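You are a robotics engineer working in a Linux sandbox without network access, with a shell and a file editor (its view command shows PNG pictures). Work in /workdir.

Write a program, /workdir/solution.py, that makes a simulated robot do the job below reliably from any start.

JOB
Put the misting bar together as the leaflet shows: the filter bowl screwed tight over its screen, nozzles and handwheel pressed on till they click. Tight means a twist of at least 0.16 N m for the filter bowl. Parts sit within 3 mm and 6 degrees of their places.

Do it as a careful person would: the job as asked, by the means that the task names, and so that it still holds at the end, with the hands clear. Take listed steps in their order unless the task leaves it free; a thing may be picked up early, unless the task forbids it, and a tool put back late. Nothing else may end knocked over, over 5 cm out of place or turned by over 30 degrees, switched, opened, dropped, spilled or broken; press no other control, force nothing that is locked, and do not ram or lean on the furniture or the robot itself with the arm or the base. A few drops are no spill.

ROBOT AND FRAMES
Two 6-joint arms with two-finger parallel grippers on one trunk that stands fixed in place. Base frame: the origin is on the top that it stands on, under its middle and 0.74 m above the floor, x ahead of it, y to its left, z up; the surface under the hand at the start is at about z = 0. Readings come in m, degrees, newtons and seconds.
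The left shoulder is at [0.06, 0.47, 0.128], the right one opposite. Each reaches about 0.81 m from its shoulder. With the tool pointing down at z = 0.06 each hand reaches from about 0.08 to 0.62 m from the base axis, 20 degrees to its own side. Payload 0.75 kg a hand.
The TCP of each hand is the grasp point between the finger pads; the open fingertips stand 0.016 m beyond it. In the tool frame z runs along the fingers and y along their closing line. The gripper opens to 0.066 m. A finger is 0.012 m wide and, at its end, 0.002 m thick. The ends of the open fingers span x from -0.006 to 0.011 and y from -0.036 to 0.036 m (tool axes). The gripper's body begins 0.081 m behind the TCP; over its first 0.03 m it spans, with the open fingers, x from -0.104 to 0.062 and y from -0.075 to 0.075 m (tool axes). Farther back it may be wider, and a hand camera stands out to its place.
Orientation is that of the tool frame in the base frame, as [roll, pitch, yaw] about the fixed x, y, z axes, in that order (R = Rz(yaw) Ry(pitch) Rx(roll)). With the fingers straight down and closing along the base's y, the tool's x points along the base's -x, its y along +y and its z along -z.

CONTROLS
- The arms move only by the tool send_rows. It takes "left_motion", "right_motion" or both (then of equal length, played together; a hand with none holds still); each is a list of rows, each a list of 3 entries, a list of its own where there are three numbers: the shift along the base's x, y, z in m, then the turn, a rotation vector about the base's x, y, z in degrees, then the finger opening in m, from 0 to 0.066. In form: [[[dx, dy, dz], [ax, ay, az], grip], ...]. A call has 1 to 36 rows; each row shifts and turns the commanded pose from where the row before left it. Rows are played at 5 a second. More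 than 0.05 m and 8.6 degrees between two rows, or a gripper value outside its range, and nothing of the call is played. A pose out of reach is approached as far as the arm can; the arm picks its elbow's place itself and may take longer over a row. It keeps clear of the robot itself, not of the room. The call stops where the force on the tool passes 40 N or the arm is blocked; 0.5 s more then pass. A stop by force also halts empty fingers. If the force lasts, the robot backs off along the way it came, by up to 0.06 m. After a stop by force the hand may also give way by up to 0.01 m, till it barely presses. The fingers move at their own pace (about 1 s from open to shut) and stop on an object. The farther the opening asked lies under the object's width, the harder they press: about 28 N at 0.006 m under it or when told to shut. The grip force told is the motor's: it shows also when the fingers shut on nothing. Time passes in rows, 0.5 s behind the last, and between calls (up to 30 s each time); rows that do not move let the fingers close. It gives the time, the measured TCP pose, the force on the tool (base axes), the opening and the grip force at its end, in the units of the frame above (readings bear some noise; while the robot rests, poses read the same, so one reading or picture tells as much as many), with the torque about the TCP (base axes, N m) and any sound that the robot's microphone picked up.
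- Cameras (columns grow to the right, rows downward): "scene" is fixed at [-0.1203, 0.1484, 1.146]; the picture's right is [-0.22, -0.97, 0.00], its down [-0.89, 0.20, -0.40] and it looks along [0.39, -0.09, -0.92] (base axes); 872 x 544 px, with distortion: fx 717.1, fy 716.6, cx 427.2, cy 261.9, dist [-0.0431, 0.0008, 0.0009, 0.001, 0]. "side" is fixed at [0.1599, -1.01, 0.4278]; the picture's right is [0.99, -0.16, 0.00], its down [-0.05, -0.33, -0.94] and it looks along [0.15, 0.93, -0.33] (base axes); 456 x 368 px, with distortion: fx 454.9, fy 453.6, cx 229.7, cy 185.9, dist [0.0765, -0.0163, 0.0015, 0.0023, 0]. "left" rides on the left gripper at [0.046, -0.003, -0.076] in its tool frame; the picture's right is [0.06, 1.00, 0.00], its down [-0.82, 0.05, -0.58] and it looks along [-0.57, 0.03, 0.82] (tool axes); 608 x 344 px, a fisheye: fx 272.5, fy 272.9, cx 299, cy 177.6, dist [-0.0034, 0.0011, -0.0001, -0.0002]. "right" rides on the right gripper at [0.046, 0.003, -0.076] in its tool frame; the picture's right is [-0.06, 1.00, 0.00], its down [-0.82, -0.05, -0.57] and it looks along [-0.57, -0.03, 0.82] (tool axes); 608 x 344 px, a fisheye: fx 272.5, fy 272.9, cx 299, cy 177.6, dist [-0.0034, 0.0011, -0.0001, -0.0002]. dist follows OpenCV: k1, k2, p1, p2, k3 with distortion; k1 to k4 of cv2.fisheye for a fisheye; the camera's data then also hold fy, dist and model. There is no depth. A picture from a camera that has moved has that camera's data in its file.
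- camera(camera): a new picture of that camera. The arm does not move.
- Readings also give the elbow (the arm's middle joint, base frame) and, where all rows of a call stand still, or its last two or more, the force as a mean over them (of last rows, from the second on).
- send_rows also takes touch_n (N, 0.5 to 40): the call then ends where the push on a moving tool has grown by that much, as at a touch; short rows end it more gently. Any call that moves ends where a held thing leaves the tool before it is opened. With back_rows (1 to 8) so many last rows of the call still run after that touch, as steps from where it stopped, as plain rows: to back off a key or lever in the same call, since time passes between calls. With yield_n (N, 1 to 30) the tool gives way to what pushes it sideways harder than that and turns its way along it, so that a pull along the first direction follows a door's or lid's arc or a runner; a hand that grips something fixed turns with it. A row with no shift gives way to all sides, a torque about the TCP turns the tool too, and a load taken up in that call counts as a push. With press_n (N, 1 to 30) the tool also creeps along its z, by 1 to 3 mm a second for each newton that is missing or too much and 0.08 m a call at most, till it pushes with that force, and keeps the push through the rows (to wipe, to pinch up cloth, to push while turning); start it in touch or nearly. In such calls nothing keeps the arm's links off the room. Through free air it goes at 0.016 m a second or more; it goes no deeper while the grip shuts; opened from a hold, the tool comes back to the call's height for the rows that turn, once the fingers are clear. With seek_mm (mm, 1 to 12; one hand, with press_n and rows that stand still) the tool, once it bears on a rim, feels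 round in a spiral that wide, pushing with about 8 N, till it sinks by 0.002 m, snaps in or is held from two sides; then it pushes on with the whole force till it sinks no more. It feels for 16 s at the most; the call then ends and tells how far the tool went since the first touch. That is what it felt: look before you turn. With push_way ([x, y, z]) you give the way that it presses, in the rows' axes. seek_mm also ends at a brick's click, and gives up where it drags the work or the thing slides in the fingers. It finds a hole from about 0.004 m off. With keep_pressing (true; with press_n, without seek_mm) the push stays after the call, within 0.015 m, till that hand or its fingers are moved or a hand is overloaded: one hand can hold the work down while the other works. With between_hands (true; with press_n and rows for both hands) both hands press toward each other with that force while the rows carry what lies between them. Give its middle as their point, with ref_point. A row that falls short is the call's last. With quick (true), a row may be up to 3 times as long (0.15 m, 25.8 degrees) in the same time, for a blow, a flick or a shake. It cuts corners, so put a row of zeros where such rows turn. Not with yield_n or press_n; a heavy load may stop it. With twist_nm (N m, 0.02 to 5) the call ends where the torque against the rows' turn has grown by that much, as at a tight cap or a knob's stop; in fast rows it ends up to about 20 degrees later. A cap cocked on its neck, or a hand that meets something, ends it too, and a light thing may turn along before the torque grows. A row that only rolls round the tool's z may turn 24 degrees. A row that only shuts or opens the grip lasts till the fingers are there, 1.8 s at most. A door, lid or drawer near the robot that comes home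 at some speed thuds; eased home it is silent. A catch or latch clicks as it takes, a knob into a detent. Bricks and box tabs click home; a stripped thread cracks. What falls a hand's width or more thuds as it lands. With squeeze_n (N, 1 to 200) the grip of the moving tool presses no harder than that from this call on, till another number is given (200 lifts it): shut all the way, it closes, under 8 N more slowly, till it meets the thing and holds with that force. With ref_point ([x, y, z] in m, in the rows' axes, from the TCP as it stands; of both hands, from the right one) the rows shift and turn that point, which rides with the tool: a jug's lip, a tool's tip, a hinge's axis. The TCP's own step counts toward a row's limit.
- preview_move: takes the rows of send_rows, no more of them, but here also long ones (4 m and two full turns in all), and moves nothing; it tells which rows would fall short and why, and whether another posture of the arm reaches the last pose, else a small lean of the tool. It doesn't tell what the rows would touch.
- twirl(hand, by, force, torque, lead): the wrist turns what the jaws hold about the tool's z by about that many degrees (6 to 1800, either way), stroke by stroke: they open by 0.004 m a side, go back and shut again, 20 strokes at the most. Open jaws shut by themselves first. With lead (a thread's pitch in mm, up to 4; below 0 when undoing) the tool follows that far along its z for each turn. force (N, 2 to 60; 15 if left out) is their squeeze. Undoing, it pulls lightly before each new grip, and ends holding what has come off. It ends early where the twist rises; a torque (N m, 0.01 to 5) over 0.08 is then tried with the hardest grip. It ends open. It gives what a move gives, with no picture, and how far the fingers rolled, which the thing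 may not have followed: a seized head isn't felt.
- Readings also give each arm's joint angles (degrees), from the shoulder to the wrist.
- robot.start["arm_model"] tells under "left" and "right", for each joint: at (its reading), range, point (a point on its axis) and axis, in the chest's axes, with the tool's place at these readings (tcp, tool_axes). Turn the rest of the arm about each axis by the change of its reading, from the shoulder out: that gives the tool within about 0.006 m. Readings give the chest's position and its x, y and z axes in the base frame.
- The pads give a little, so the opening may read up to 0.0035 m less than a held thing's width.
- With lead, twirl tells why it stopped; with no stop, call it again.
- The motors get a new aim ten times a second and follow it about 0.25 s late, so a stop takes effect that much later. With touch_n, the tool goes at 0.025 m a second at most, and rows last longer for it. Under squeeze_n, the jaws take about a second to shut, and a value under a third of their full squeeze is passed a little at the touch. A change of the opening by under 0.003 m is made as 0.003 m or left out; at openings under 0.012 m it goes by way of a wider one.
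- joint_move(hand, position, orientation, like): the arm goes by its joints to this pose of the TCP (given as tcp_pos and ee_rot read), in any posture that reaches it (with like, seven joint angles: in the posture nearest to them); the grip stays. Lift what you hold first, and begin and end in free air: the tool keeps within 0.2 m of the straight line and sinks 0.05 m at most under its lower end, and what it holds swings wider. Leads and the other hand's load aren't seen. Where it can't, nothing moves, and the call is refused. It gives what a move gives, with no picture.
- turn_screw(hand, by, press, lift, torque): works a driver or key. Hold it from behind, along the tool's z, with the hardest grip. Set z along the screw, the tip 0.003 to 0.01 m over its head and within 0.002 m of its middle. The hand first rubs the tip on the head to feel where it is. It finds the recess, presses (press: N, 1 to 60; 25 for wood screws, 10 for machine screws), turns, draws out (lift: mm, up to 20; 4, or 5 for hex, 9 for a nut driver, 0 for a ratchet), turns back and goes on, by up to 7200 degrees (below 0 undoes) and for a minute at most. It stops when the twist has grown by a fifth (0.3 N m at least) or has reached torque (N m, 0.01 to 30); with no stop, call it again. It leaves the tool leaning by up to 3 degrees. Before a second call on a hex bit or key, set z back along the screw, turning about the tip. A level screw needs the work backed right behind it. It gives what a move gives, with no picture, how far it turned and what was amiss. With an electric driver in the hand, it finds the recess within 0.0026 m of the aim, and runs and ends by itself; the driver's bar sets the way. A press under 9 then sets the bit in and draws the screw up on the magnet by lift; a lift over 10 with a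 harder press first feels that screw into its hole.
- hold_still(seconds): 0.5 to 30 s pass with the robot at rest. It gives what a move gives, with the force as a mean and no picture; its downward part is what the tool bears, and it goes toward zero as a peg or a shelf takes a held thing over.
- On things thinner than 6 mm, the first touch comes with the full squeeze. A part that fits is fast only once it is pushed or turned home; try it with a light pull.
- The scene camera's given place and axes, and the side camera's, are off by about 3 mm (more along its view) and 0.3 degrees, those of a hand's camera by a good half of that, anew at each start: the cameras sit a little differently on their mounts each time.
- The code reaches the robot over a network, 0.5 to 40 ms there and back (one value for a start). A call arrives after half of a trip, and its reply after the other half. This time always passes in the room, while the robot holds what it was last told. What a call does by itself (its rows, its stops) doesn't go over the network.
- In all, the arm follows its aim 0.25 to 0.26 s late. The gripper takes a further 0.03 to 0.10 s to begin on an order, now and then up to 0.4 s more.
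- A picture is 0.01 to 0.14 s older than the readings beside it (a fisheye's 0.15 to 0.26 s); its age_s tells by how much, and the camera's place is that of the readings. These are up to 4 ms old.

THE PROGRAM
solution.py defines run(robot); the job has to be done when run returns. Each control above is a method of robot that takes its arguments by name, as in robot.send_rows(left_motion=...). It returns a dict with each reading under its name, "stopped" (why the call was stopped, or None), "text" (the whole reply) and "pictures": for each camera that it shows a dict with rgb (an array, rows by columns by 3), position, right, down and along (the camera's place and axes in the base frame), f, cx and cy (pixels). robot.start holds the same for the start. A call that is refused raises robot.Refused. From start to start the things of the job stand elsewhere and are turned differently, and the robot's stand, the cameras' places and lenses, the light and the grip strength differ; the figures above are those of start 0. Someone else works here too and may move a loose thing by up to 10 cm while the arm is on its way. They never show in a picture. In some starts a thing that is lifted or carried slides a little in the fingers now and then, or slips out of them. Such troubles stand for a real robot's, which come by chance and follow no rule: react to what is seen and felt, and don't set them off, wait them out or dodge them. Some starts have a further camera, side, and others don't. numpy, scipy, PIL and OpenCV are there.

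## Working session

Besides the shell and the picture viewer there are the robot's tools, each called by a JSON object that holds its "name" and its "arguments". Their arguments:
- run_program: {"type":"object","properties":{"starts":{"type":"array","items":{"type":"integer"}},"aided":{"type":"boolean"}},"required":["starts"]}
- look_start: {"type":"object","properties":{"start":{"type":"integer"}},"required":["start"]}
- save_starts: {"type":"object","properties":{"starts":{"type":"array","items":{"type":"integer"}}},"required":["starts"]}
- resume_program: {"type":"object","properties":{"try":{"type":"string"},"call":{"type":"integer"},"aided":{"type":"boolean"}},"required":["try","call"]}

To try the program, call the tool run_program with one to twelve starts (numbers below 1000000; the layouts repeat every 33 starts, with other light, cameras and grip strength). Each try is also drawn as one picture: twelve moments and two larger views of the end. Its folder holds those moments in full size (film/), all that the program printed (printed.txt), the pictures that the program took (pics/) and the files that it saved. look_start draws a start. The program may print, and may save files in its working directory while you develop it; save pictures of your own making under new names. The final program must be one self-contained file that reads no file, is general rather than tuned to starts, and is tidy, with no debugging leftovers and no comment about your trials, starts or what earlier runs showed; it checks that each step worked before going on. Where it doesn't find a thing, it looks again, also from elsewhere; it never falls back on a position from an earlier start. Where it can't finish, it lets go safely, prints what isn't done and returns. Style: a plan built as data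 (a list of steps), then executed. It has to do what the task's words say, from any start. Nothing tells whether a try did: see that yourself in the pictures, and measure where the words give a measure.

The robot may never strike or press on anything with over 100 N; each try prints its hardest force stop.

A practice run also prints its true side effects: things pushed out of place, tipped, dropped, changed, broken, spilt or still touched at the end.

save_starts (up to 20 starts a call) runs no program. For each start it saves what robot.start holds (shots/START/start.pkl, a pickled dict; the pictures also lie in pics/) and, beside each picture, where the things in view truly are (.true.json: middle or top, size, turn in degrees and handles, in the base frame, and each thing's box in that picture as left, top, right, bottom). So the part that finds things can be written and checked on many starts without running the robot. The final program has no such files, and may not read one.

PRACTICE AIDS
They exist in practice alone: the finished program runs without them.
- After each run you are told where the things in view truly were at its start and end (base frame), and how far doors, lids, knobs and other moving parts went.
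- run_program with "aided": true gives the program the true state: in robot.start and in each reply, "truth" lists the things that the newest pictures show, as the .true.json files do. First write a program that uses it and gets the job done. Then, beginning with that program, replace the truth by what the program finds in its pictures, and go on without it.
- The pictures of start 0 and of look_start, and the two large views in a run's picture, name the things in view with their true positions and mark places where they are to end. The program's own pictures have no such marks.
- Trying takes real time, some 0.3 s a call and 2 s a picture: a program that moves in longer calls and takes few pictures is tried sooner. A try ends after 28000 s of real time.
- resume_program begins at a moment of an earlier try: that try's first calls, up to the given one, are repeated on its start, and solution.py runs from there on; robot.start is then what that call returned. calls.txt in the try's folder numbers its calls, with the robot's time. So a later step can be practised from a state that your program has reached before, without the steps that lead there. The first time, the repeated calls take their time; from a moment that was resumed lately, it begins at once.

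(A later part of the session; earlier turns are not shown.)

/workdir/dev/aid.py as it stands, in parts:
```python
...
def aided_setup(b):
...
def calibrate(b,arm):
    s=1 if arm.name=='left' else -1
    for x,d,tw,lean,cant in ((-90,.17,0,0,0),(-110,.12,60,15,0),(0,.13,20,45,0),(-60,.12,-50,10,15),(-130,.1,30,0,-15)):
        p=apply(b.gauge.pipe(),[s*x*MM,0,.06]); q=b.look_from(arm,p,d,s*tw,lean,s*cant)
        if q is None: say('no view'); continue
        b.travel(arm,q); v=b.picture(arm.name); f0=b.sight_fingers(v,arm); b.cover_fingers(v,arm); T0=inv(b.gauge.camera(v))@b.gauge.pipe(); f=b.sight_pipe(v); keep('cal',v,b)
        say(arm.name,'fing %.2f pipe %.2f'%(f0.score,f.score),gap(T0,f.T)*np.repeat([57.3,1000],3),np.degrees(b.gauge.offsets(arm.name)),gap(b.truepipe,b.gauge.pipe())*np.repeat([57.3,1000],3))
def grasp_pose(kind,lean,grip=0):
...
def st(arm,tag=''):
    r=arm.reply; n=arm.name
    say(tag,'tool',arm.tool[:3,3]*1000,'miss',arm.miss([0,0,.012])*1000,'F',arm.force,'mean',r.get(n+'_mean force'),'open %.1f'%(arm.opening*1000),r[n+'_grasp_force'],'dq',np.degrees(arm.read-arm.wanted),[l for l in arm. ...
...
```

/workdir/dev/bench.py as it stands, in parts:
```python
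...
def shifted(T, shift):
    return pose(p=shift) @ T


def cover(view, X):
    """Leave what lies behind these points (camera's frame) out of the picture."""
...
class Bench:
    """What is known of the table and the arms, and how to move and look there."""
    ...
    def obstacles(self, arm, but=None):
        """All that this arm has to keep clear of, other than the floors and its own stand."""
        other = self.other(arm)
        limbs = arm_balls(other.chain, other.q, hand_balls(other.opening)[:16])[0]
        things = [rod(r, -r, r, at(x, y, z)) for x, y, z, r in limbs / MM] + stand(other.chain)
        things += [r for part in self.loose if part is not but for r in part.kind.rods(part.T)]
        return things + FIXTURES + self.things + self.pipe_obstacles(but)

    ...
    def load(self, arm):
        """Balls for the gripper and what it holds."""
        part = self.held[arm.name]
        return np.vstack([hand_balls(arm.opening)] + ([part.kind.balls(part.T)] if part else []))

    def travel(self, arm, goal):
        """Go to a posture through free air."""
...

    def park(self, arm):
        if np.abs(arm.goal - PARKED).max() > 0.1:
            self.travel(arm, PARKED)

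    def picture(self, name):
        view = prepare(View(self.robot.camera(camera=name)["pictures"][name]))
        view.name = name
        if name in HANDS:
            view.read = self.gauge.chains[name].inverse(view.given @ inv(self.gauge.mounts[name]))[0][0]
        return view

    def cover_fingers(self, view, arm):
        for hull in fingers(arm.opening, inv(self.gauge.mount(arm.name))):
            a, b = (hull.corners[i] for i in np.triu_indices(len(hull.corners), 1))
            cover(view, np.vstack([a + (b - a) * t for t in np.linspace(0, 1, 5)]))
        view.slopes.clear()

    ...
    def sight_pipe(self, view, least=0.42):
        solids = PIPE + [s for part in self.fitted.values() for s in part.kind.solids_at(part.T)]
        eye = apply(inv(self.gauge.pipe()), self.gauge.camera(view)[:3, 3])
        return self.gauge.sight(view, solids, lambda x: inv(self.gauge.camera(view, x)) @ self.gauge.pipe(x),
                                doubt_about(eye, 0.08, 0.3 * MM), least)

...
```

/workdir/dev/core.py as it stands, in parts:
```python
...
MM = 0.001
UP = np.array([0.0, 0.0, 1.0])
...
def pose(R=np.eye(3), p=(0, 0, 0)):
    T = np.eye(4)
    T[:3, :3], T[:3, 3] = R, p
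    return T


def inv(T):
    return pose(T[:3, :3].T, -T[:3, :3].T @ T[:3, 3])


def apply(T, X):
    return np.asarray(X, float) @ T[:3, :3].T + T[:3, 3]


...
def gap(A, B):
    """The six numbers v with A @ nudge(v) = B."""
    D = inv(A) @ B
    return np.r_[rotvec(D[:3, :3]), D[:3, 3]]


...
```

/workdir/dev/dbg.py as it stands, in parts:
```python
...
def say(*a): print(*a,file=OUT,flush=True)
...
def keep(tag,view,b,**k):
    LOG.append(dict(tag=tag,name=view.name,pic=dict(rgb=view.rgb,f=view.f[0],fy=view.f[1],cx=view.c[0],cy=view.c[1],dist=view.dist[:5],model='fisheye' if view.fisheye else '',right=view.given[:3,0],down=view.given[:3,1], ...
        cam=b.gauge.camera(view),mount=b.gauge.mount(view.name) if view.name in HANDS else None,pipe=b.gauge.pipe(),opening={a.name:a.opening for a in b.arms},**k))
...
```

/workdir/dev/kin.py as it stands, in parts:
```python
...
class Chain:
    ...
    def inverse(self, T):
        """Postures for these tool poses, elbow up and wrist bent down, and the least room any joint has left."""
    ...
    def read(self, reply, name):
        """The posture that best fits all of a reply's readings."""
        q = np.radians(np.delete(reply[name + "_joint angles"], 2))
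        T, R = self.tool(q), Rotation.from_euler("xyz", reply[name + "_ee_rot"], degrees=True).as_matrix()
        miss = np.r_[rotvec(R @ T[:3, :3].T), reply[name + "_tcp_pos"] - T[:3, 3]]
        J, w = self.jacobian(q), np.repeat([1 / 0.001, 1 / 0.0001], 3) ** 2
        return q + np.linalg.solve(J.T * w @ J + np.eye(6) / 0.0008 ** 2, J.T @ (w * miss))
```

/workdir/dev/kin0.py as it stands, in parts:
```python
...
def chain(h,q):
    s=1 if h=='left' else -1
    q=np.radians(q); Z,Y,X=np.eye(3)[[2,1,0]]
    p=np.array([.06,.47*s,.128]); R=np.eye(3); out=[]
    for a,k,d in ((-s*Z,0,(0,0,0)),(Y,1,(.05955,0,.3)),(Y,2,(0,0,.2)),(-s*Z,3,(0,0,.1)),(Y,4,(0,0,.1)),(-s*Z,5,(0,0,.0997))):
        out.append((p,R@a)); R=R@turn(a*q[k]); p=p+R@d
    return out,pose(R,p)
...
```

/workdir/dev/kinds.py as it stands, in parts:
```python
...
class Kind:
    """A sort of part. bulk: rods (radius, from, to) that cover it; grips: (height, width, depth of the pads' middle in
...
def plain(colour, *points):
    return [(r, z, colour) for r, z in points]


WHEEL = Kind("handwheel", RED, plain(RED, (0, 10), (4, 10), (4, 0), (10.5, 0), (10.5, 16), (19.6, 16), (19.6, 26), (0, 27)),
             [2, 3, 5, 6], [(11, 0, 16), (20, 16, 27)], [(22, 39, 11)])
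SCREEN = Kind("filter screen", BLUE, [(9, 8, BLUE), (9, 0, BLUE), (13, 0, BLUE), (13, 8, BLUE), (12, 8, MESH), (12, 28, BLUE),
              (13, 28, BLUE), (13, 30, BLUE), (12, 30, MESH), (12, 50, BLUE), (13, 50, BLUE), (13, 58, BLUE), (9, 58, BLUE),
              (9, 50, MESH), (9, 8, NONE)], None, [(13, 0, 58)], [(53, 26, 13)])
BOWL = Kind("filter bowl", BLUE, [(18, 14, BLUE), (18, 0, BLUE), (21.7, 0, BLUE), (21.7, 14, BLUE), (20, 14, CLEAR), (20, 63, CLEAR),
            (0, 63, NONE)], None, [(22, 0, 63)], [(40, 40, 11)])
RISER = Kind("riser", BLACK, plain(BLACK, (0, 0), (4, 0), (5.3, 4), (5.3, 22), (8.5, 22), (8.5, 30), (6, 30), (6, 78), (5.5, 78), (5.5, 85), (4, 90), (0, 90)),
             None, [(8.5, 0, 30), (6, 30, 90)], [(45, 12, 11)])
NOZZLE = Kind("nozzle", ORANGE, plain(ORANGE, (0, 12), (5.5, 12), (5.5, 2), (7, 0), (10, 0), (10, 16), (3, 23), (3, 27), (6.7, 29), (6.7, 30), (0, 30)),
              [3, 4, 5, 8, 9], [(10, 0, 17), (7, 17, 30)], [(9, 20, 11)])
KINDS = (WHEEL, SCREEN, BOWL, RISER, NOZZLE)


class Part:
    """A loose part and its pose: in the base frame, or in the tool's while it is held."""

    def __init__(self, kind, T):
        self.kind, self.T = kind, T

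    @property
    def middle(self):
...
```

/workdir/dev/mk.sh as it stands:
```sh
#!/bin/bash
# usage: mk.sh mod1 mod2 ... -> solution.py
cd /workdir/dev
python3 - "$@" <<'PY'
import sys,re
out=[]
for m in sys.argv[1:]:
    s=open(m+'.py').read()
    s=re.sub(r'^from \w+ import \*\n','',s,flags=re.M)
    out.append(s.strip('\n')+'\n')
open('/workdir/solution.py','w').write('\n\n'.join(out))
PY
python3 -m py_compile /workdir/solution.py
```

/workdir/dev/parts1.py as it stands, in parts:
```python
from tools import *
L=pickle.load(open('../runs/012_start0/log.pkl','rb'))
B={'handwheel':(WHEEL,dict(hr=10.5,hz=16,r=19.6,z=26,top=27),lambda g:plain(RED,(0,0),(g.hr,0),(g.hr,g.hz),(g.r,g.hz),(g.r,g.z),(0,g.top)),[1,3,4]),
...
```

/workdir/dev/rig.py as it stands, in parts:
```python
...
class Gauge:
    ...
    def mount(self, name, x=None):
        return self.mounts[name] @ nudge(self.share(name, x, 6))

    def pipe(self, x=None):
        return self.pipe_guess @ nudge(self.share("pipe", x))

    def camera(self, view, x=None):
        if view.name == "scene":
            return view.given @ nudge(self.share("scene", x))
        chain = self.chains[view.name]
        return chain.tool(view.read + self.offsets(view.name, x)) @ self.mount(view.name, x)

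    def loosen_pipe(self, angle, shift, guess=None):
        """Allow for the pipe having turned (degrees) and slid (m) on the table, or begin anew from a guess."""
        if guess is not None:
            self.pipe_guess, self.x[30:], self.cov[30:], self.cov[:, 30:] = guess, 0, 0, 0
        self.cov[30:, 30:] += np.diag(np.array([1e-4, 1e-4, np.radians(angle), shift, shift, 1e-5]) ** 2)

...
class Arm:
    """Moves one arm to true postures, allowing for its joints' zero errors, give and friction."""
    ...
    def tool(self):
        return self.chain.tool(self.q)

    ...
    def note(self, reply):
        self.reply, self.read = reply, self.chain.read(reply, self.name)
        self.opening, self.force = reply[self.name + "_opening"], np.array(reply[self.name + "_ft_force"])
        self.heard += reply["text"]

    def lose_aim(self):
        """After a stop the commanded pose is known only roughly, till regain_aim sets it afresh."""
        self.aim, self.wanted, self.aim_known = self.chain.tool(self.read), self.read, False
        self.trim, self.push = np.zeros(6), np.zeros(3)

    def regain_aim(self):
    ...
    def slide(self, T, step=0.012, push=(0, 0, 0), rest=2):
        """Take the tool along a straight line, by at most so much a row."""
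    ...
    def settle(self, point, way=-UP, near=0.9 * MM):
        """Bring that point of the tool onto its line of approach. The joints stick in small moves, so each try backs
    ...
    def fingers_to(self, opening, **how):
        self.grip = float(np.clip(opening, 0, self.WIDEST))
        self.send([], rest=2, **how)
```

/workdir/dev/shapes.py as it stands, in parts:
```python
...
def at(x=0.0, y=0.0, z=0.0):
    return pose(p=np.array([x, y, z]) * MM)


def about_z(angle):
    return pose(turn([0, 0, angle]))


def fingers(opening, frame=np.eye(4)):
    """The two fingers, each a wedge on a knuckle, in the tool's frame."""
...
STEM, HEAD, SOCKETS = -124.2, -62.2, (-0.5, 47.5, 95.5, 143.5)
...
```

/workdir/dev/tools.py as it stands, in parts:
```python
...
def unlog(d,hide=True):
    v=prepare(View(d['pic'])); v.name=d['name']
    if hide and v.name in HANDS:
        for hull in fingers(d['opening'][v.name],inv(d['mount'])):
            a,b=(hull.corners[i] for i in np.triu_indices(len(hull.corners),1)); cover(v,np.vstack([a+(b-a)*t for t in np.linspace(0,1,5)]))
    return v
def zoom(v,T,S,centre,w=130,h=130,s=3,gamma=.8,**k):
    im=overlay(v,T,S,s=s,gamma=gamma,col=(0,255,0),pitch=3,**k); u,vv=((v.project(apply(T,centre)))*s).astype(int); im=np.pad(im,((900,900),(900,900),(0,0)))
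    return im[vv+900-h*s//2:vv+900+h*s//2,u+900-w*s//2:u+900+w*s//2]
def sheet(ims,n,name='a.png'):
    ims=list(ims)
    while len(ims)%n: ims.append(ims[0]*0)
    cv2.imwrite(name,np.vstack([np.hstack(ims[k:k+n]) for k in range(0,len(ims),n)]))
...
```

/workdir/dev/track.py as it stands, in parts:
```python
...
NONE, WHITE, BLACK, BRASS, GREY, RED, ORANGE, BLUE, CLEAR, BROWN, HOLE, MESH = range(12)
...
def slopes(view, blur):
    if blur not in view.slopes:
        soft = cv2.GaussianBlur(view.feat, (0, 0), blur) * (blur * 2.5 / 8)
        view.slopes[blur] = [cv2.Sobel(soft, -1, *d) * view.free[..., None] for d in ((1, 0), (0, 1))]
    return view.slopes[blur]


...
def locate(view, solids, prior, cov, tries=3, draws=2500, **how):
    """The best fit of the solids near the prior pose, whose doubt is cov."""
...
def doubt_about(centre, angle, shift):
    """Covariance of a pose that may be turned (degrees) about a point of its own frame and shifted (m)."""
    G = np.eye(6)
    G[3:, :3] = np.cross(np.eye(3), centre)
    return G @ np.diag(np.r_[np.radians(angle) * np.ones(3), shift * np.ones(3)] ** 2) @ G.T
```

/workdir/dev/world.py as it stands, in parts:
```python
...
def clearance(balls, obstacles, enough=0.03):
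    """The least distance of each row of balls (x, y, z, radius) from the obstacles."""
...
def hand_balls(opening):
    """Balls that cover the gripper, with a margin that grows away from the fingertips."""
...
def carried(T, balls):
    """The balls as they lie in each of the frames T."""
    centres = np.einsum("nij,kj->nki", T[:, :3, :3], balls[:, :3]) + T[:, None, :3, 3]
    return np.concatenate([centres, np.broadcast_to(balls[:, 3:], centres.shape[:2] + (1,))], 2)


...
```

View /workdir/dev/a.png

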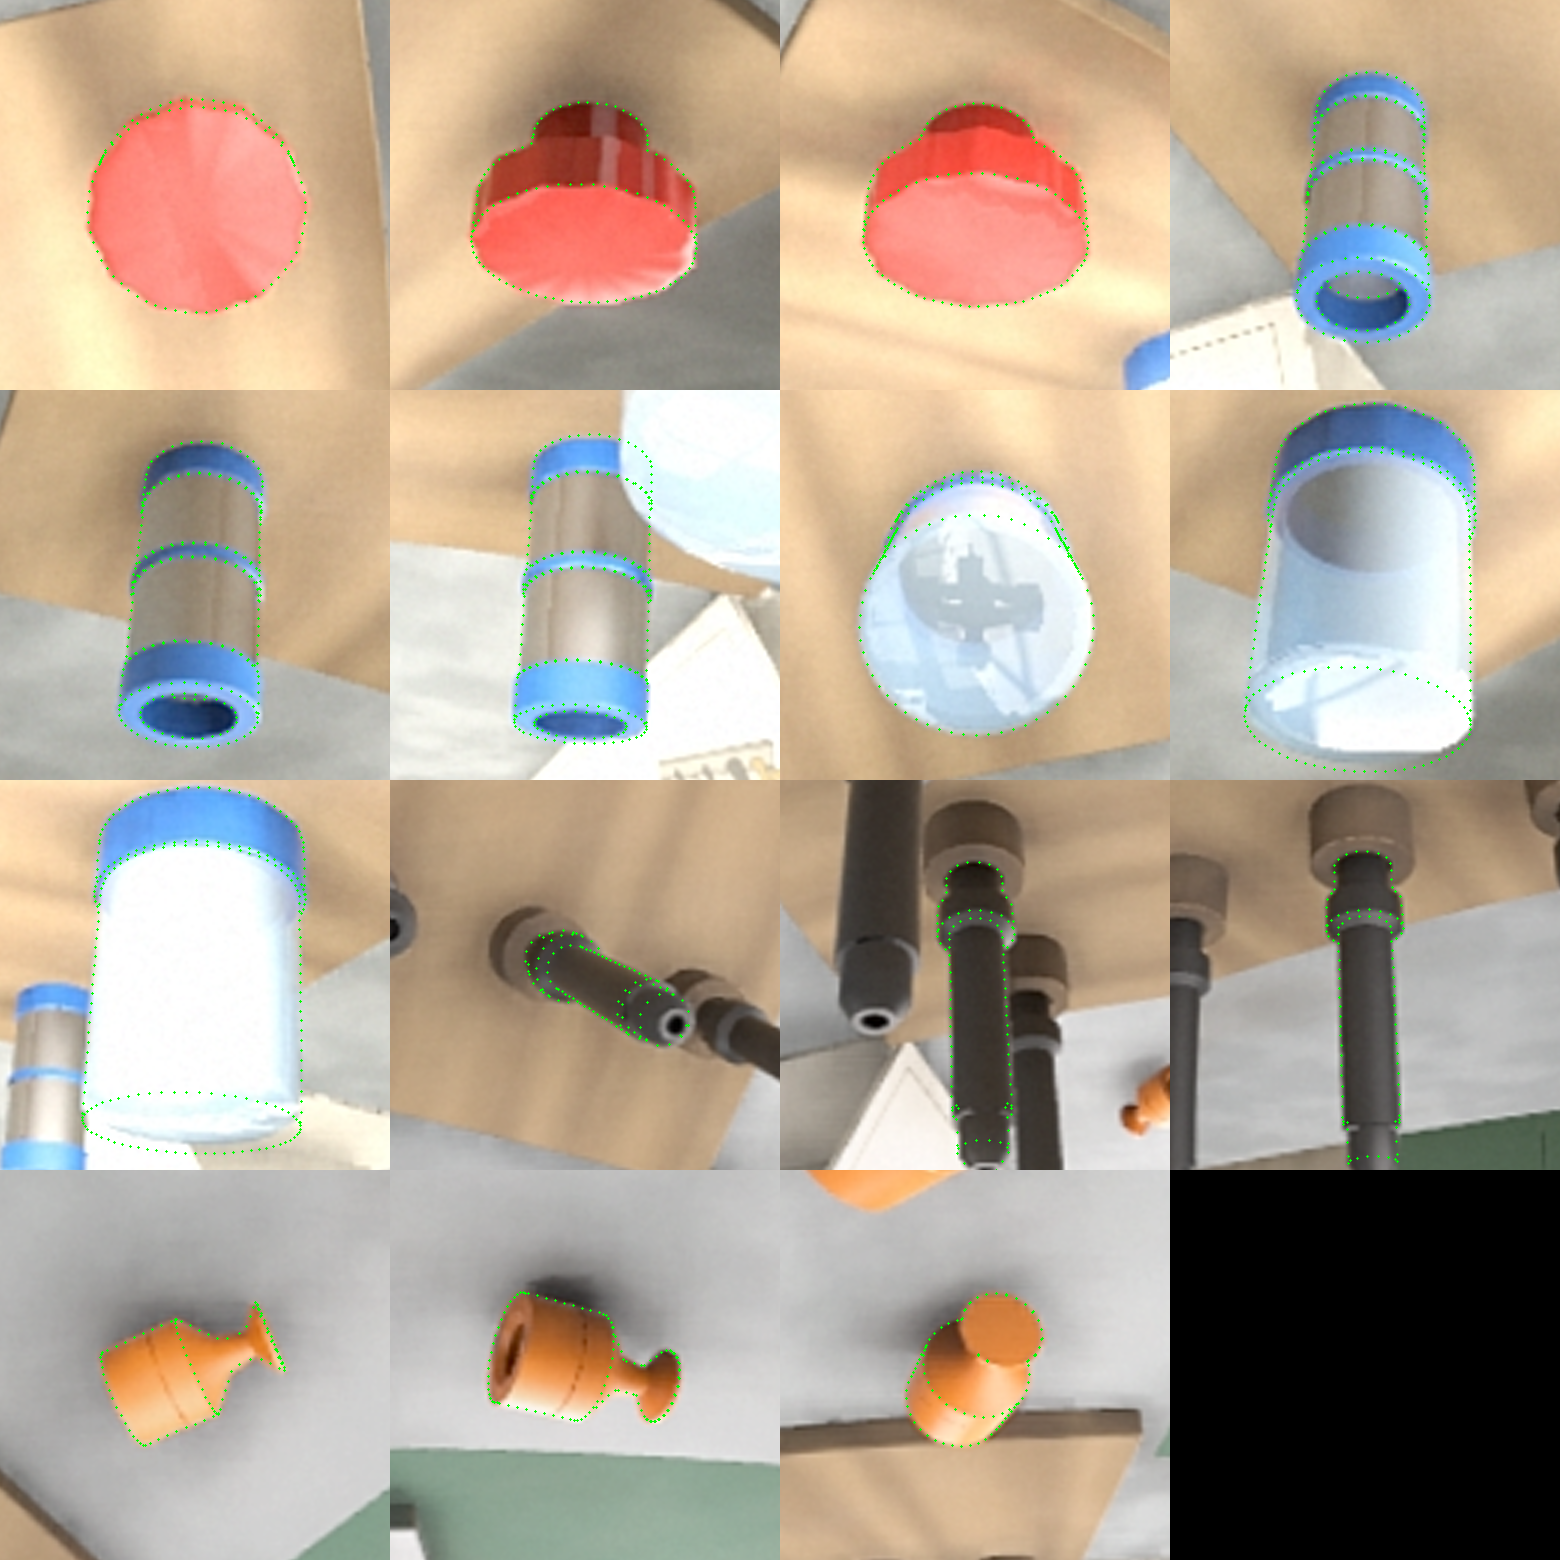

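```bash
cd /workdir/dev; python3 - <<'E'
s=open('kinds.py').read()
i=s.index('WHEEL = '); j=s.index('KINDS =')
s=s[:i]+'''WHEEL = Kind("handwheel", RED,
             plain(RED, (0, 12), (4.5, 12), (4.5, 0), (10.6, 0), (10.6, 15.3), (19.3, 15.3), (19.3, 24.7), (0, 27)),
             [2, 3, 5, 6], [(11, 0, 16), (20, 15, 27)], [(20.5, 39, 11)])
SCREEN = Kind("filter screen", BLUE,
              [(8.6, 9, BLUE), (8.6, 0, BLUE), (12.5, 0, BLUE), (12.5, 9, BLUE), (12, 9, MESH), (12, 27.7, BLUE),
               (12.5, 27.7, BLUE), (12.5, 30.7, BLUE), (12, 30.7, MESH), (12, 49.4, BLUE), (12.5, 49.4, BLUE),
               (12.5, 58, BLUE), (8.6, 58, BLUE), (8.6, 49.4, MESH), (8.6, 9, NONE)],
              [1, 2, 3, 6, 7, 10, 11, 12, 13], [(13, 0, 58)], [(53, 25, 13)])
BOWL = Kind("filter bowl", BLUE,
            [(0, 14, CLEAR), (18, 14, BLUE), (18, 0, BLUE), (21.7, 0, BLUE), (21.7, 13.4, BLUE), (20.4, 13.4, CLEAR),
             (20.4, 60.5, CLEAR), (18, 63, CLEAR), (0, 63, NONE)],
            [2, 3, 4, 6], [(22, 0, 63)], [(36, 41, 11)])
RISER = Kind("riser", BLACK,
             plain(BLACK, (0, 0), (3.5, 0), (5.7, 5), (5.7, 26), (8.3, 26), (8.3, 33), (5.8, 33), (5.8, 78), (4.9, 78),
                   (4.9, 86), (2.8, 90), (0, 90)),
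             [1, 2, 4, 5, 7, 10], [(6, 0, 90), (8.5, 26, 33)], [(42, 12, 11)])
NOZZLE = Kind("nozzle", ORANGE,
              plain(ORANGE, (0, 12), (5, 12), (5, 2), (6.4, 0), (9.9, 0), (9.9, 15.1), (2.7, 21.3), (2.7, 26),
                    (6.9, 29.5), (6.9, 30), (0, 30)),
              [3, 4, 5, 9], [(10, 0, 17), (7, 17, 30)], [(8.5, 20, 11)])
'''+s[j:]
open('kinds.py','w').write(s)
E
cat > grasp.py <<'E'
from bench import *

SPINS = np.array([about_z(a) for a in np.radians(np.arange(0, 360, 10))])


def hold(grip, slant):
    """The tool's pose in a part's frame; slant is the angle (degrees) of the fingers from the part's axis."""
    height, _, depth = grip
    a = np.radians(slant)
    R = np.array([[-np.cos(a), 0, np.sin(a)], [0, 1, 0], [-np.sin(a), 0, -np.cos(a)]])
    return pose(R, (UP * height - R @ [3, 0, depth]) * MM)


def backed(T, distance):
    return T @ pose(p=[0, 0, -distance])


def rate_poses(bench, arm, ways, balls, obstacles):
    """A cost for each tool pose, given the poses on its way in (ways[0] are the poses themselves); infinite where the
    arm cannot go. Room, level jaws and easy joints count for a pose."""
    Q, slack = arm.chain.inverse(ways)
    Q, slack = Q.reshape(len(ways), -1, 6), slack.reshape(len(ways), -1).min(0)
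    cost = np.full(len(slack), np.inf)
    k = np.flatnonzero((slack > 0.04) & (np.abs(Q[..., 3]).max(0) < 2.75) & (np.ptp(Q, axis=0).max(1) < 0.7))
    if len(k):
        k = k[clearance(carried(ways[0][k], balls), bench.floors) > 0]
    if len(k):
        room = bench.room(arm, Q[:, k].reshape(-1, 6), balls, obstacles).reshape(len(ways), -1).min(0)
        strain = 0.15 * Q[0, k, 3] ** 2 + 0.04 * Q[0, k, 5] ** 2 + 0.4 * np.exp(-slack[k] / 0.15)
        cost[k] = np.where(room > 0, 2.5 * np.exp(-room / 0.005) + strain + 8 * ways[0][k, 2, 1] ** 2, np.inf)
    return cost
E
cat > e5.py <<'E'
from aid import *
from grasp import *
def see(b,a,part,cov,tag):
    v=b.picture(a.name); b.cover_fingers(v,a); C=b.gauge.camera(v)
    f=locate(v,part.kind.solids,inv(C)@part.T,cov,up=part.T[2,:3]); W=C@f.T
    say(tag,part.kind.name,'%.2f'%f.score,gap(part.T,W)*np.repeat([57.3,1000],3)); part.T=W; keep(tag,v,b,kind=part.kind.name,T=f.T)
def inhand(b,a,tag='held'):
    part=b.held[a.name]; v=b.picture(a.name); b.cover_fingers(v,a); M=b.gauge.mount(a.name)
    D=doubt_about([.003,0,.011],[2,6,2],np.array([.002,.0007,.002])); A=np.zeros((6,6)); Ti=inv(part.T); A[:3,:3]=A[3:,3:]=Ti[:3,:3]; A[3:,:3]=np.cross(np.eye(3),Ti[:3,3])@Ti[:3,:3]
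    f=locate(v,part.kind.solids,inv(M)@part.T,A@D@A.T,up=(a.tool@part.T)[2,:3],others=fingers(a.opening,Ti)); W=M@f.T
    say(tag,part.kind.name,'%.2f n=%d'%(f.score,f.count),gap(part.T,W)*np.repeat([57.3,1000],3)); part.T=W; keep(tag,v,b,kind=part.kind.name,T=f.T); return v
def truth(b,name):
    r=b.robot.camera(camera='scene'); say('  truth',[(t['centre'],t.get('tilt'),t['yaw']) for t in r['truth'] if name in t['name'] or 'pipe' in t['name']])
def pick(b,a,part,slant,squeeze=200):
    k=part.kind; G=hold(k.grips[0],slant); T=part.T@SPINS@G; w=min(.066,(k.grips[0][1]+16)*MM)
    c=rate_poses(b,a,np.array([backed(T,d) for d in (0,.03,.07)]),hand_balls(w),b.obstacles(a,part)); i=c.argmin(); say('pick cost',c[i]); assert np.isfinite(c[i])
    G=SPINS[i]@G; a.grip=.066
    b.travel(a,a.chain.inverse(backed(part.T@G,.06+(.04 if k is RISER else .02 if k is BOWL else 0)))[0][0])
    lying=abs(part.T[2,2])<.5
    see(b,a,part,doubt_about(k.middle,[1,4,.01] if lying else [.3,.3,.01],np.array([.002,.002,.002] if lying else [.004,.004,.0005])),'pre')
    a.grip=w; a.slide(backed(part.T@G,.012)); a.slide(part.T@G,step=.005); st(a,'at grasp')
    T0=a.tool; a.fingers_to(0,squeeze_n=squeeze); st(a,'shut')
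    part.T=inv(a.tool)@part.T; part.T[1,3]-=apply(part.T,[0,0,k.grips[0][0]*MM])[1]; b.held[a.name]=part; b.loose.remove(part)
    a.slide(shifted(a.chain.tool(a.goal),[0,0,.05])); st(a,'lifted'); inhand(b,a)
def put(b,a,seat,entry,pushes,name):
    part=b.held[a.name]; k=part.kind; S=b.gauge.pipe()@seat; T=S@SPINS@inv(part.T)
    c=rate_poses(b,a,np.array([T,shifted(T,[0,0,entry+.03]),backed(T,.05)]),hand_balls(a.opening+.01),b.obstacles(a,name)); i=c.argmin(); say('put cost',c[i]); assert np.isfinite(c[i])
    def at_h(h): return shifted(b.gauge.pipe()@seat@SPINS[i]@inv(part.T),[0,0,h])
    b.travel(a,a.chain.inverse(at_h(entry+.03))[0][0]); v=inhand(b,a,'hover')
    C=inv(b.gauge.mount(a.name))@part.T; cover(v,carried(C[None],np.array([(r*np.cos(t)*MM,r*np.sin(t)*MM,z*MM,0) for r,z0,z1 in k.bulk for z in (z0,z1) for t in np.arange(12)*np.pi/6]))[0,:,:3]); v.slopes.clear()
    P0=b.gauge.pipe(); C0=b.gauge.camera(v); b.gauge.loosen_pipe(.2,.0005); f=b.sight_pipe(v); say('pipe %.2f'%f.score,gap(inv(C0)@P0@seat,inv(b.gauge.camera(v))@b.gauge.pipe()@seat)*np.repeat([57.3,1000],3))
    foot=part.T[:3,3]
    a.slide(at_h(entry+.003)); a.settle(foot); st(a,'above')
    def rep(tag):
        st(a,tag); say('     foot rel seat',apply(inv(b.gauge.pipe()@seat),apply(a.tool,foot))*1000)
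    for h in (entry-.003,entry/2,0): a.slide(at_h(h),step=.003); rep('h=%.1f'%(h*1000))
    for F in pushes: a.slide(at_h(0),push=-UP*F,rest=3); rep('F=%d'%F)
    T=a.tool; a.slide(at_h(max(0,apply(inv(b.gauge.pipe()@seat),apply(a.tool,foot))[2])),push=np.zeros(3)); rep('eased'); inhand(b,a,'seated')
def release(b,a,seat,name,back=.05):
    part=b.held[a.name]; a.fingers_to(min(.066,a.opening+.014)); st(a,'open'); a.slide(backed(a.chain.tool(a.goal),back))
    b.held[a.name]=None; part.T=seat; b.fitted[name]=part
    v=b.picture(a.name); keep('done',v,b,kind=part.kind.name,T=inv(b.gauge.camera(v))@b.gauge.pipe()@seat); truth(b,part.kind.name)
def begin(robot):
    b=Bench(robot); aided_setup(b)
    b.gauge.x,b.gauge.cov,b.gauge.pipe_guess,b.gauge.mounts=pickle.load(open('/workdir/runs/012_start0/gauge.pkl','rb'))
    for a in b.arms: a.regain_aim(); b.park(a)
    return b
def main(robot):
    b=begin(robot); L,R=b.arms; get=lambda k:[p for p in b.loose if p.kind is k]
    pick(b,L,get(WHEEL)[0],0); put(b,L,at(STEM,0,67),.013,(5,10,15,20,25),'wheel'); release(b,L,at(STEM,0,67),'wheel')
    pick(b,L,get(SCREEN)[0],0,8); put(b,L,at(HEAD,0,55),.013,(3,),'screen'); release(b,L,at(HEAD,0,55),'screen'); b.park(L)
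    pick(b,R,get(RISER)[1],0); put(b,R,at(SOCKETS[1],0,45),.026,(5,10,15,20,25),'riser'); release(b,R,at(SOCKETS[1],0,45),'riser',.07); b.park(R)
E
sed -i 's/if k.name in t\[.name.\]: say(t);/if k.name in t["name"]:/' aid.py; ./mk.sh core track shapes kin world rig kinds bench grasp dbg aid e5
```

```text
(no output)
```

{"name": "run_program", "arguments": {"starts": [0], "aided": true}}

```text
start 0: the program ran to its end; ended at 101 s after 60 calls; force stops 0; side effects: mist riser is still touched; picture: runs/013_start0/film.png
truly, at the start (base frame, m): misting pipe middle [0.309, 0.015, 0.04], turned -86.0 degrees; black riser middle [0.435, -0.237, 0.053], turned -90.0 degrees; black riser middle [0.435, -0.289, 0.053], turned -90.0 degrees; black riser middle [0.435, -0.341, 0.053], turned -90.0 degrees; black riser middle [0.435, -0.393, 0.053], turned -90.0 degrees; filter screen middle [0.43, 0.265, 0.037], turned -90.0 degrees; orange mist nozzle middle [0.168, -0.244, 0.01], turned 127.0 degrees; orange mist nozzle middle [0.501, -0.48, 0.01], turned 104.0 degrees; orange mist nozzle middle [0.407, -0.138, 0.01], turned 46.0 degrees; orange mist nozzle middle [0.243, -0.244, 0.01], turned 162.0 degrees; filter bowl middle [0.43, 0.36, 0.04], turned 180.0 degrees; red handwheel middle [0.331, 0.402, 0.022], turned 57.0 degrees; seed cloth middle [0.326, -0.501, 0.024], its own corners [[0.227, -0.481, 0.014], [0.301, -0.509, 0.001], [0.419, -0.518, 0.001], [0.319, -0.46, 0.038]], 14% lying open; parts board middle [0.39, -0.315, 0.012], turned -90.0 degrees; parts board middle [0.39, 0.33, 0.004], turned -90.0 degrees
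truly, at the end (base frame, m): misting pipe middle [0.309, 0.015, 0.04], turned -86.0 degrees; black riser middle [0.433, -0.238, 0.053], turned -90.0 degrees; black riser middle [0.434, -0.29, 0.103], turned -90.0 degrees; black riser middle [0.433, -0.342, 0.053], turned -90.0 degrees; black riser middle [0.433, -0.394, 0.053], turned -90.0 degrees; filter screen middle [0.304, 0.078, 0.086], turned 92.0 degrees; orange mist nozzle middle [0.168, -0.244, 0.01], turned 127.0 degrees; orange mist nozzle middle [0.501, -0.48, 0.01], turned 104.0 degrees; orange mist nozzle middle [0.407, -0.138, 0.01], turned 46.0 degrees; orange mist nozzle middle [0.243, -0.244, 0.01], turned 162.0 degrees; filter bowl middle [0.43, 0.36, 0.04], turned 180.0 degrees; red handwheel middle [0.3, 0.139, 0.08], turned 11.0 degrees; parts board middle [0.388, -0.316, 0.012], turned -90.0 degrees; seed cloth middle [0.326, -0.501, 0.024], its own corners [[0.227, -0.481, 0.014], [0.301, -0.509, 0.001], [0.419, -0.518, 0.001], [0.319, -0.46, 0.038]], 14% lying open; leaflet middle [0.58, 0.005, 0.133], turned -90.0 degrees; parts board middle [0.39, 0.33, 0.004], turned -90.0 degrees
```

```bash
cd /workdir; cut -c1-330 runs/013_start0/out.txt
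```

```text
pick cost 0.009374282215996076
pre handwheel 0.61 [ 0.01  0.02  0.    4.07 -2.07  0.1 ]
at grasp tool [338.21 399.36  40.11] miss [ 0.15 -0.05  0.01] F [-0.1  0.3  0.9] mean [0.05, -0.18, 1.04] open 55.1 0.0 dq [-0.05  0.07 -0.08  0.08  0.08 -0.06] []
shut tool [338.2  399.37  39.63] miss [ 0.17 -0.05 -0.47] F [ 1.6 -0.7  1.4] mean [0.53, 0.04, 1.34] open 38.5 28.2 dq [-0.04  0.08  0.02  0.08 -0.12 -0.06] []
lifted tool [337.12 399.73  89.97] miss [-0.99  0.33 -0.13] F [ 0.8  0.4 -1.9] mean [-0.07, 0.46, -1.05] open 38.5 27.5 dq [-0.07  0.03 -0.01  0.08  0.29 -0.06] []
held handwheel 0.69 n=79 [-1.64  0.98 -0.01  0.22 -0.33 -0.44]
put cost 0.1660747087762376
hover handwheel 0.66 n=78 [ 0.8   0.62  0.03 -0.65  0.25  0.67]
pipe 0.80 [-0.   -0.   -0.05  0.18 -0.02  0.03]
above tool [304.1  135.64 114.68] miss [-0.17  0.15  0.82] F [ 0.8 -0.1  1. ] mean [0.12, -0.23, 0.64] open 38.5 27.9 dq [-0.04 -0.05 -0.09  0.1   0.2  -0.13] []
h=10.0 tool [304.37 135.81 108.48] miss [0.09 0.35 0.61] F [-1.8  0.2  2.7] mean [-0.64, 0.66, 1.82] open 38.5 28.2 dq [-0.08  0.04 -0.19  0.09  0.34 -0.16] []
     foot rel seat [-0.38  0.06 10.62]
h=6.5 tool [303.94 136.17 104.43] miss [-0.35  0.7   0.06] F [0.3 0.6 0.6] mean [-0.12, 0.33, 0.98] open 38.5 28.1 dq [-0.08 -0.02  0.    0.13  0.2  -0.17] []
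     foot rel seat [-0.76 -0.37  6.57]
h=0.0 tool [304.07 136.1   99.64] miss [-0.22  0.63  1.78] F [-0.3  1.1  7.6] mean [-0.94, 1.47, 6.36] open 38.5 28.8 dq [-0.1  -0.13 -0.18  0.16  0.46 -0.2 ] []
     foot rel seat [-0.66 -0.24  1.78]
F=5 tool [304.07 136.1   99.55] miss [-0.22  0.63  1.69] F [-0.8  2.5  9.6] mean [-1.07, 1.9, 8.9] open 38.5 28.3 dq [-0.1  -0.12 -0.17  0.16  0.46 -0.2 ] []
     foot rel seat [-0.66 -0.25  1.69]
F=10 tool [304.16 136.02  99.37] miss [-0.11  0.51  1.51] F [-0.7  0.5  9.6] mean [-0.53, 0.3, 10.51] open 38.5 28.2 dq [-0.1  -0.22  0.01  0.16  0.15 -0.2 ] []
     foot rel seat [-0.48 -0.1   1.5 ]
F=15 tool [304.2  135.97  99.37] miss [-0.06  0.45  1.51] F [-0.2 -0.1 12.3] mean [-0.27, 0.5, 13.04] open 38.5 28.3 dq [-0.1  -0.25  0.05  0.16  0.08 -0.2 ] []
     foot rel seat [-0.39 -0.05  1.5 ]
F=20 tool [303.9  136.27  98.29] miss [-0.36  0.75  0.42] F [-0.8  0.7 18.9] mean [-0.61, 0.86, 18.73] open 38.5 27.8 dq [-0.1  -0.24  0.26  0.16 -0.13 -0.2 ] ['heard: snap']
     foot rel seat [-0.72 -0.33  0.41]
F=25 tool [304.19 136.34  98.06] miss [-0.08  0.82  0.19] F [ 0.6 -0.5 22.6] mean [-0.51, 0.75, 22.61] open 38.5 27.8 dq [-0.16 -0.19  0.24  0.21 -0.13 -0.29] []
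     foot rel seat [-0.77 -0.06  0.18]
eased tool [304.21 136.23  98.04] miss [-0.06  0.7  -0.02] F [0.1 0.  6.7] mean [-0.12, 0.02, 6.71] open 38.5 28.3 dq [-0.17 -0.19  0.28  0.26 -0.22 -0.36] []
     foot rel seat [-0.63 -0.06  0.16]
seated handwheel 0.69 n=78 [-0.68  1.67  0.03 -0.52 -0.25  0.25]
open tool [304.39 137.16  96.67] miss [ 0.11  1.71 -1.38] F [ 0.6 -0.1 -0.1] mean [-0.25, 0.25, 1.21] open 52.6 0.0 dq [-0.16 -0.    0.28  0.02 -0.07 -0.36] []
  truth [([0.309, 0.015, 0.04], 0, -86.0), ([0.3, 0.139, 0.08], 0, 11.0)]
pick cost 1.4406439507376363
pre filter screen 0.65 [-0.33 -0.04 -0.    4.34 -2.87  0.84]
at grasp tool [432.97 266.51  75.06] miss [0.15 1.43 0.24] F [-1.   0.1  2.4] mean [0.41, -0.21, 0.58] open 40.7 0.1 dq [-0.16  0.01 -0.06 -0.05  0.25 -0.25] []
shut tool [431.99 267.65  73.36] miss [-0.88  2.59 -1.46] F [0.4 0.3 2.1] mean [0.13, -0.03, 1.28] open 25.0 6.5 dq [-0.23  0.04  0.25 -0.04  0.14 -0.44] []
lifted tool [431.51 267.09 124.15] miss [-1.39  2.   -0.67] F [-0.2 -0.6 -2.1] mean [-0.09, -0.52, -1.2] open 25.0 6.2 dq [-0.23 -0.06  0.22  0.18  0.29 -0.49] []
held filter screen 0.72 n=159 [ 0.29  0.37 -0.01 -0.45  0.48  0.66]
put cost 0.01077858952828138
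hover filter screen 0.59 n=161 [ 0.27 -0.51  0.01  0.47  0.32 -0.22]
pipe 0.83 [ 0.    0.02 -0.01 -0.01  0.17  0.06]
above tool [310.93  72.27 135.49] miss [0.69 0.64 0.42] F [0.  0.  0.6] mean [0.46, -0.47, 0.88] open 25.0 6.1 dq [-0.25 -0.11  0.09  0.3  -0.06 -0.13] []
h=10.0 tool [310.29  71.78 129.42] miss [0.07 0.18 0.35] F [-0.6  0.5  2.9] mean [-0.51, -0.18, 2.82] open 25.0 6.1 dq [-0.09 -0.07  0.05  0.16 -0.03 -0.12] []
     foot rel seat [-0.06 -0.02 10.35]
h=6.5 tool [310.21  71.72 128.03] miss [-0.01  0.12  2.45] F [-0.7 -1.1  3.9] mean [-0.6, 0.58, 3.91] open 25.0 6.5 dq [-0.07 -0.12 -0.29  0.15  0.4  -0.05] []
     foot rel seat [-0.05 -0.12  8.95]
h=0.0 tool [310.15  70.94 123.  ] miss [-0.01 -0.7   3.93] F [-0.9 -0.2  4. ] mean [-0.11, 0.08, 4.96] open 25.0 6.1 dq [ 0.05 -0.29 -0.3  -0.    0.25 -0.04] []
     foot rel seat [0.96 0.1  3.9 ]
F=3 tool [310.08  70.99 121.73] miss [-0.07 -0.65  2.66] F [-0.6 -0.6  5.7] mean [-0.22, -0.31, 5.04] open 25.0 6.4 dq [ 0.05 -0.29 -0.06 -0.   -0.04 -0.04] []
     foot rel seat [0.95 0.06 2.63]
eased tool [309.19  72.39 122.38] miss [-1.03  0.84  0.69] F [-0.1  1.2 -4.2] mean [-0.52, 0.47, -3.79] open 25.0 6.8 dq [ 0.05 -0.18  0.15  0.01  0.17 -0.04] []
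     foot rel seat [-1.01 -1.03  3.32]
seated filter screen 0.60 n=122 [15.36  9.17 -0.13 -7.88 13.58  3.09]
open tool [309.69  71.68 123.31] miss [-0.5   0.09  1.62] F [-1.   0.8 -1. ] mean [-0.18, 0.18, -2.18] open 39.1 0.1 dq [ 0.04 -0.17 -0.05  0.    0.16 -0.04] []
  truth [([0.309, 0.015, 0.04], 0, -86.0), ([0.304, 0.078, 0.086], 1, 92.0)]
pick cost 0.25354780333297877
pre riser 0.55 [-0.06  0.13  0.   -0.01 -1.33  0.08]
at grasp tool [ 435.06 -292.98   60.71] miss [-0.04  0.26 -0.37] F [0.1 0.7 0.3] mean [0.03, 0.28, 0.47] open 28.1 0.1 dq [ 0.11  0.06 -0.01 -0.17 -0.03  0.21] []
shut tool [ 435.1  -293.06   59.91] miss [ 0.02  0.19 -1.17] F [1.  0.7 1.6] mean [0.32, 0.64, 1.93] open 10.6 27.6 dq [ 0.12  0.07  0.15 -0.2  -0.29  0.18] []
lifted tool [ 434.08 -294.12  109.75] miss [-1.05 -0.88 -1.33] F [ 0.7  0.3 -1.2] mean [-0.01, 0.39, -1.21] open 10.6 28.5 dq [ 0.   -0.06  0.36 -0.11 -0.15 -0.21] []
held riser 0.43 n=57 [ 3.36 -0.12  0.01  0.13  1.83 -0.  ]
put cost 0.5319192332062213
Traceback (most recent call last):
  File "solution.py", line 1056, in run
    try: main(robot)
         ~~~~^^^^^^^
  File "solution.py", line 1110, in main
    pick(b,R,get(RISER)[1],0); put(b,R,at(SOCKETS[1],0,45),.026,(5,10,15,20,25),'riser'); release(b,R,at(SOCKETS[1],0,45),'riser',.07); b.park(R)
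                               ~~~^^^^^^^^^^^^^^^^^^^^^^^^^^^^^^^^^^^^^^^^^^^^^^^^^^^^^^
  File "solution.py", line 1087, in put
    b.travel(a,a.chain.inverse(at_h(entry+.03))[0][0]); v=inhand(b,a,'hover')
    ~~~~~~~~^^^^^^^^^^^^^^^^^^^^^^^^^^^^^^^^^^^^^^^^^^
  File "solution.py", line 930, in travel
    raise Trouble("no free way for the %s arm" % arm.name)
<run_path>.Trouble: no free way for the right arm
```

```bash
cd /workdir/dev; cat > show.py <<'E'
from tools import *
import sys,glob
run=glob.glob('../runs/%s*'%sys.argv[1])[0]; L=pickle.load(open(run+'/log.pkl','rb')); K={k.name:k for k in KINDS}
idx=[int(x) for x in sys.argv[2].split(',')] if len(sys.argv)>2 and sys.argv[2]!='all' else [i for i,d in enumerate(L) if 'kind' in d]
W=int(sys.argv[3]) if len(sys.argv)>3 else 190; s=2 if W>130 else 3; ims=[]
for i in idx:
    d=L[i]; v=unlog(d,False); k=K[d['kind']]
    im=zoom(v,d['T'],k.solids,k.middle,W,W,s,gamma=.7).copy(); cv2.putText(im,'%d %s'%(i,d['tag']),(2,16),0,.6,(0,255,255),2); ims.append(im)
sheet(ims,max(1,1560//(W*s)))
E
python3 show.py 013
```

```text
(no output)
```

View /workdir/dev/a.png

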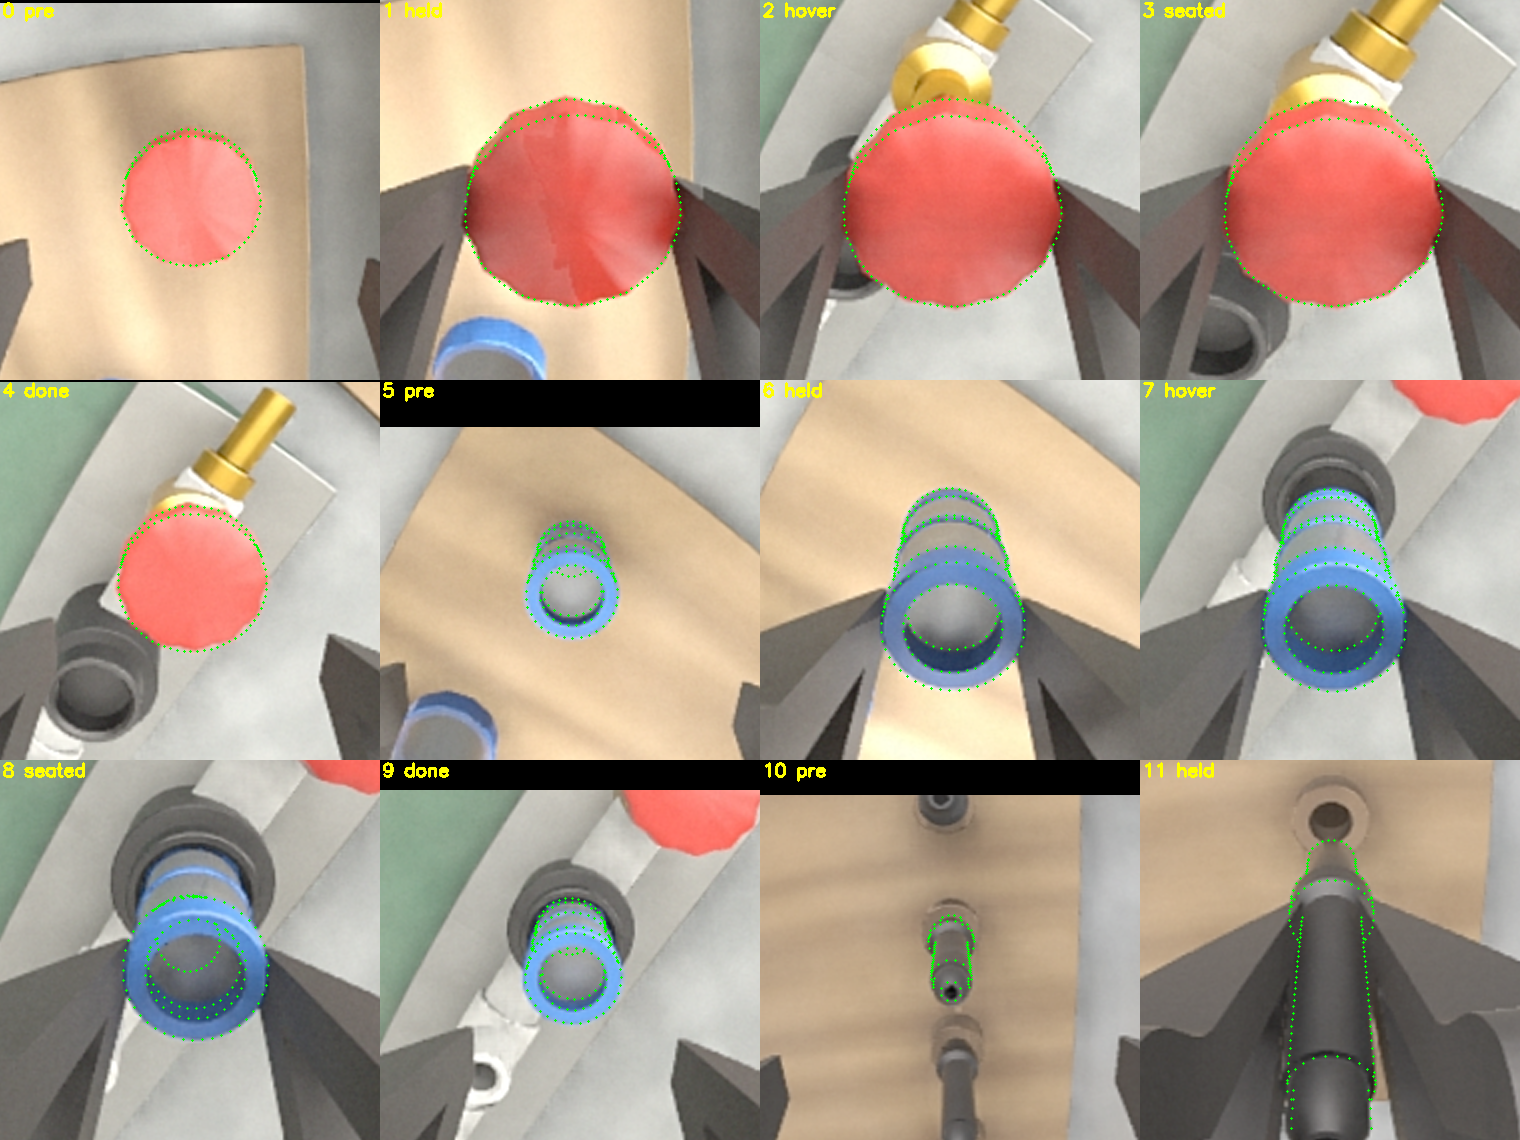

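```bash
cd /workdir/dev
python3 - <<'E'
s=open('bench.py').read()
s=s.replace('''    def park(self, arm):''','''    def rise(self, arm, least=0.0):
        """Lift the tool straight up, by at least so much, till it is in free air or nothing more is gained."""
        T = arm.chain.tool(arm.goal)
        ups = np.array([shifted(T, UP * h) for h in np.arange(0, 0.145, 0.01)])
        Q, slack = arm.chain.inverse(ups)
        room = self.room(arm, Q, self.load(arm), self.obstacles(arm) + self.floors)
        worth = np.minimum(room, 0.02) + np.minimum(np.arange(len(Q)) * 0.01 - least, 0) - 1e-4 * np.arange(len(Q))
        best = np.where(np.minimum.accumulate(slack) > -0.02, worth, -np.inf).argmax()
        if best:
            arm.slide(ups[best])

    def park(self, arm):''')
open('bench.py','w').write(s)
s=open('e5.py').read()
s=s.replace("[2,6,2],np.array([.002,.0007,.002])","[.7,4,1.5],np.array([.0015,.0004,.0015])")
s=s.replace("a.slide(shifted(a.chain.tool(a.goal),[0,0,.05])); st(a,'lifted')","b.rise(a,.03); st(a,'lifted')")
s=s.replace("rep('eased'); inhand(b,a,'seated')","rep('eased')")
s=s[:s.index('def main')]+'''def main(robot):
    b=begin(robot); L,R=b.arms; get=lambda k:[p for p in b.loose if p.kind is k]
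    pick(b,L,get(SCREEN)[0],0,15); put(b,L,at(HEAD,0,55),.013,(4,8,12),'screen'); release(b,L,at(HEAD,0,55),'screen')
    b.fitted.pop('screen')
    pick(b,L,get(BOWL)[0],0); put(b,L,at(HEAD,0,62),.055,(3,),'bowl'); truth(b,'bowl')
    for k in range(3):
        r=robot.twirl(hand='left',by=360,force=15,torque=.2,lead=2); L.note(r); st(L,'twirl'); say([l for l in r['text'].split('\\n') if 'torque' in l],r['stopped']); truth(b,'bowl')
    L.lose_aim(); L.grip=.066; release(b,L,at(HEAD,0,56),'bowl',.06); b.rise(L); b.park(L)
    pick(b,R,get(RISER)[1],0); put(b,R,at(SOCKETS[1],0,45),.026,(5,10,15,20,25),'riser'); release(b,R,at(SOCKETS[1],0,45),'riser',.07); b.rise(R); b.park(R)
'''
open('e5.py','w').write(s)
E
./mk.sh core track shapes kin world rig kinds bench grasp dbg aid e5
```

```text
(no output)
```

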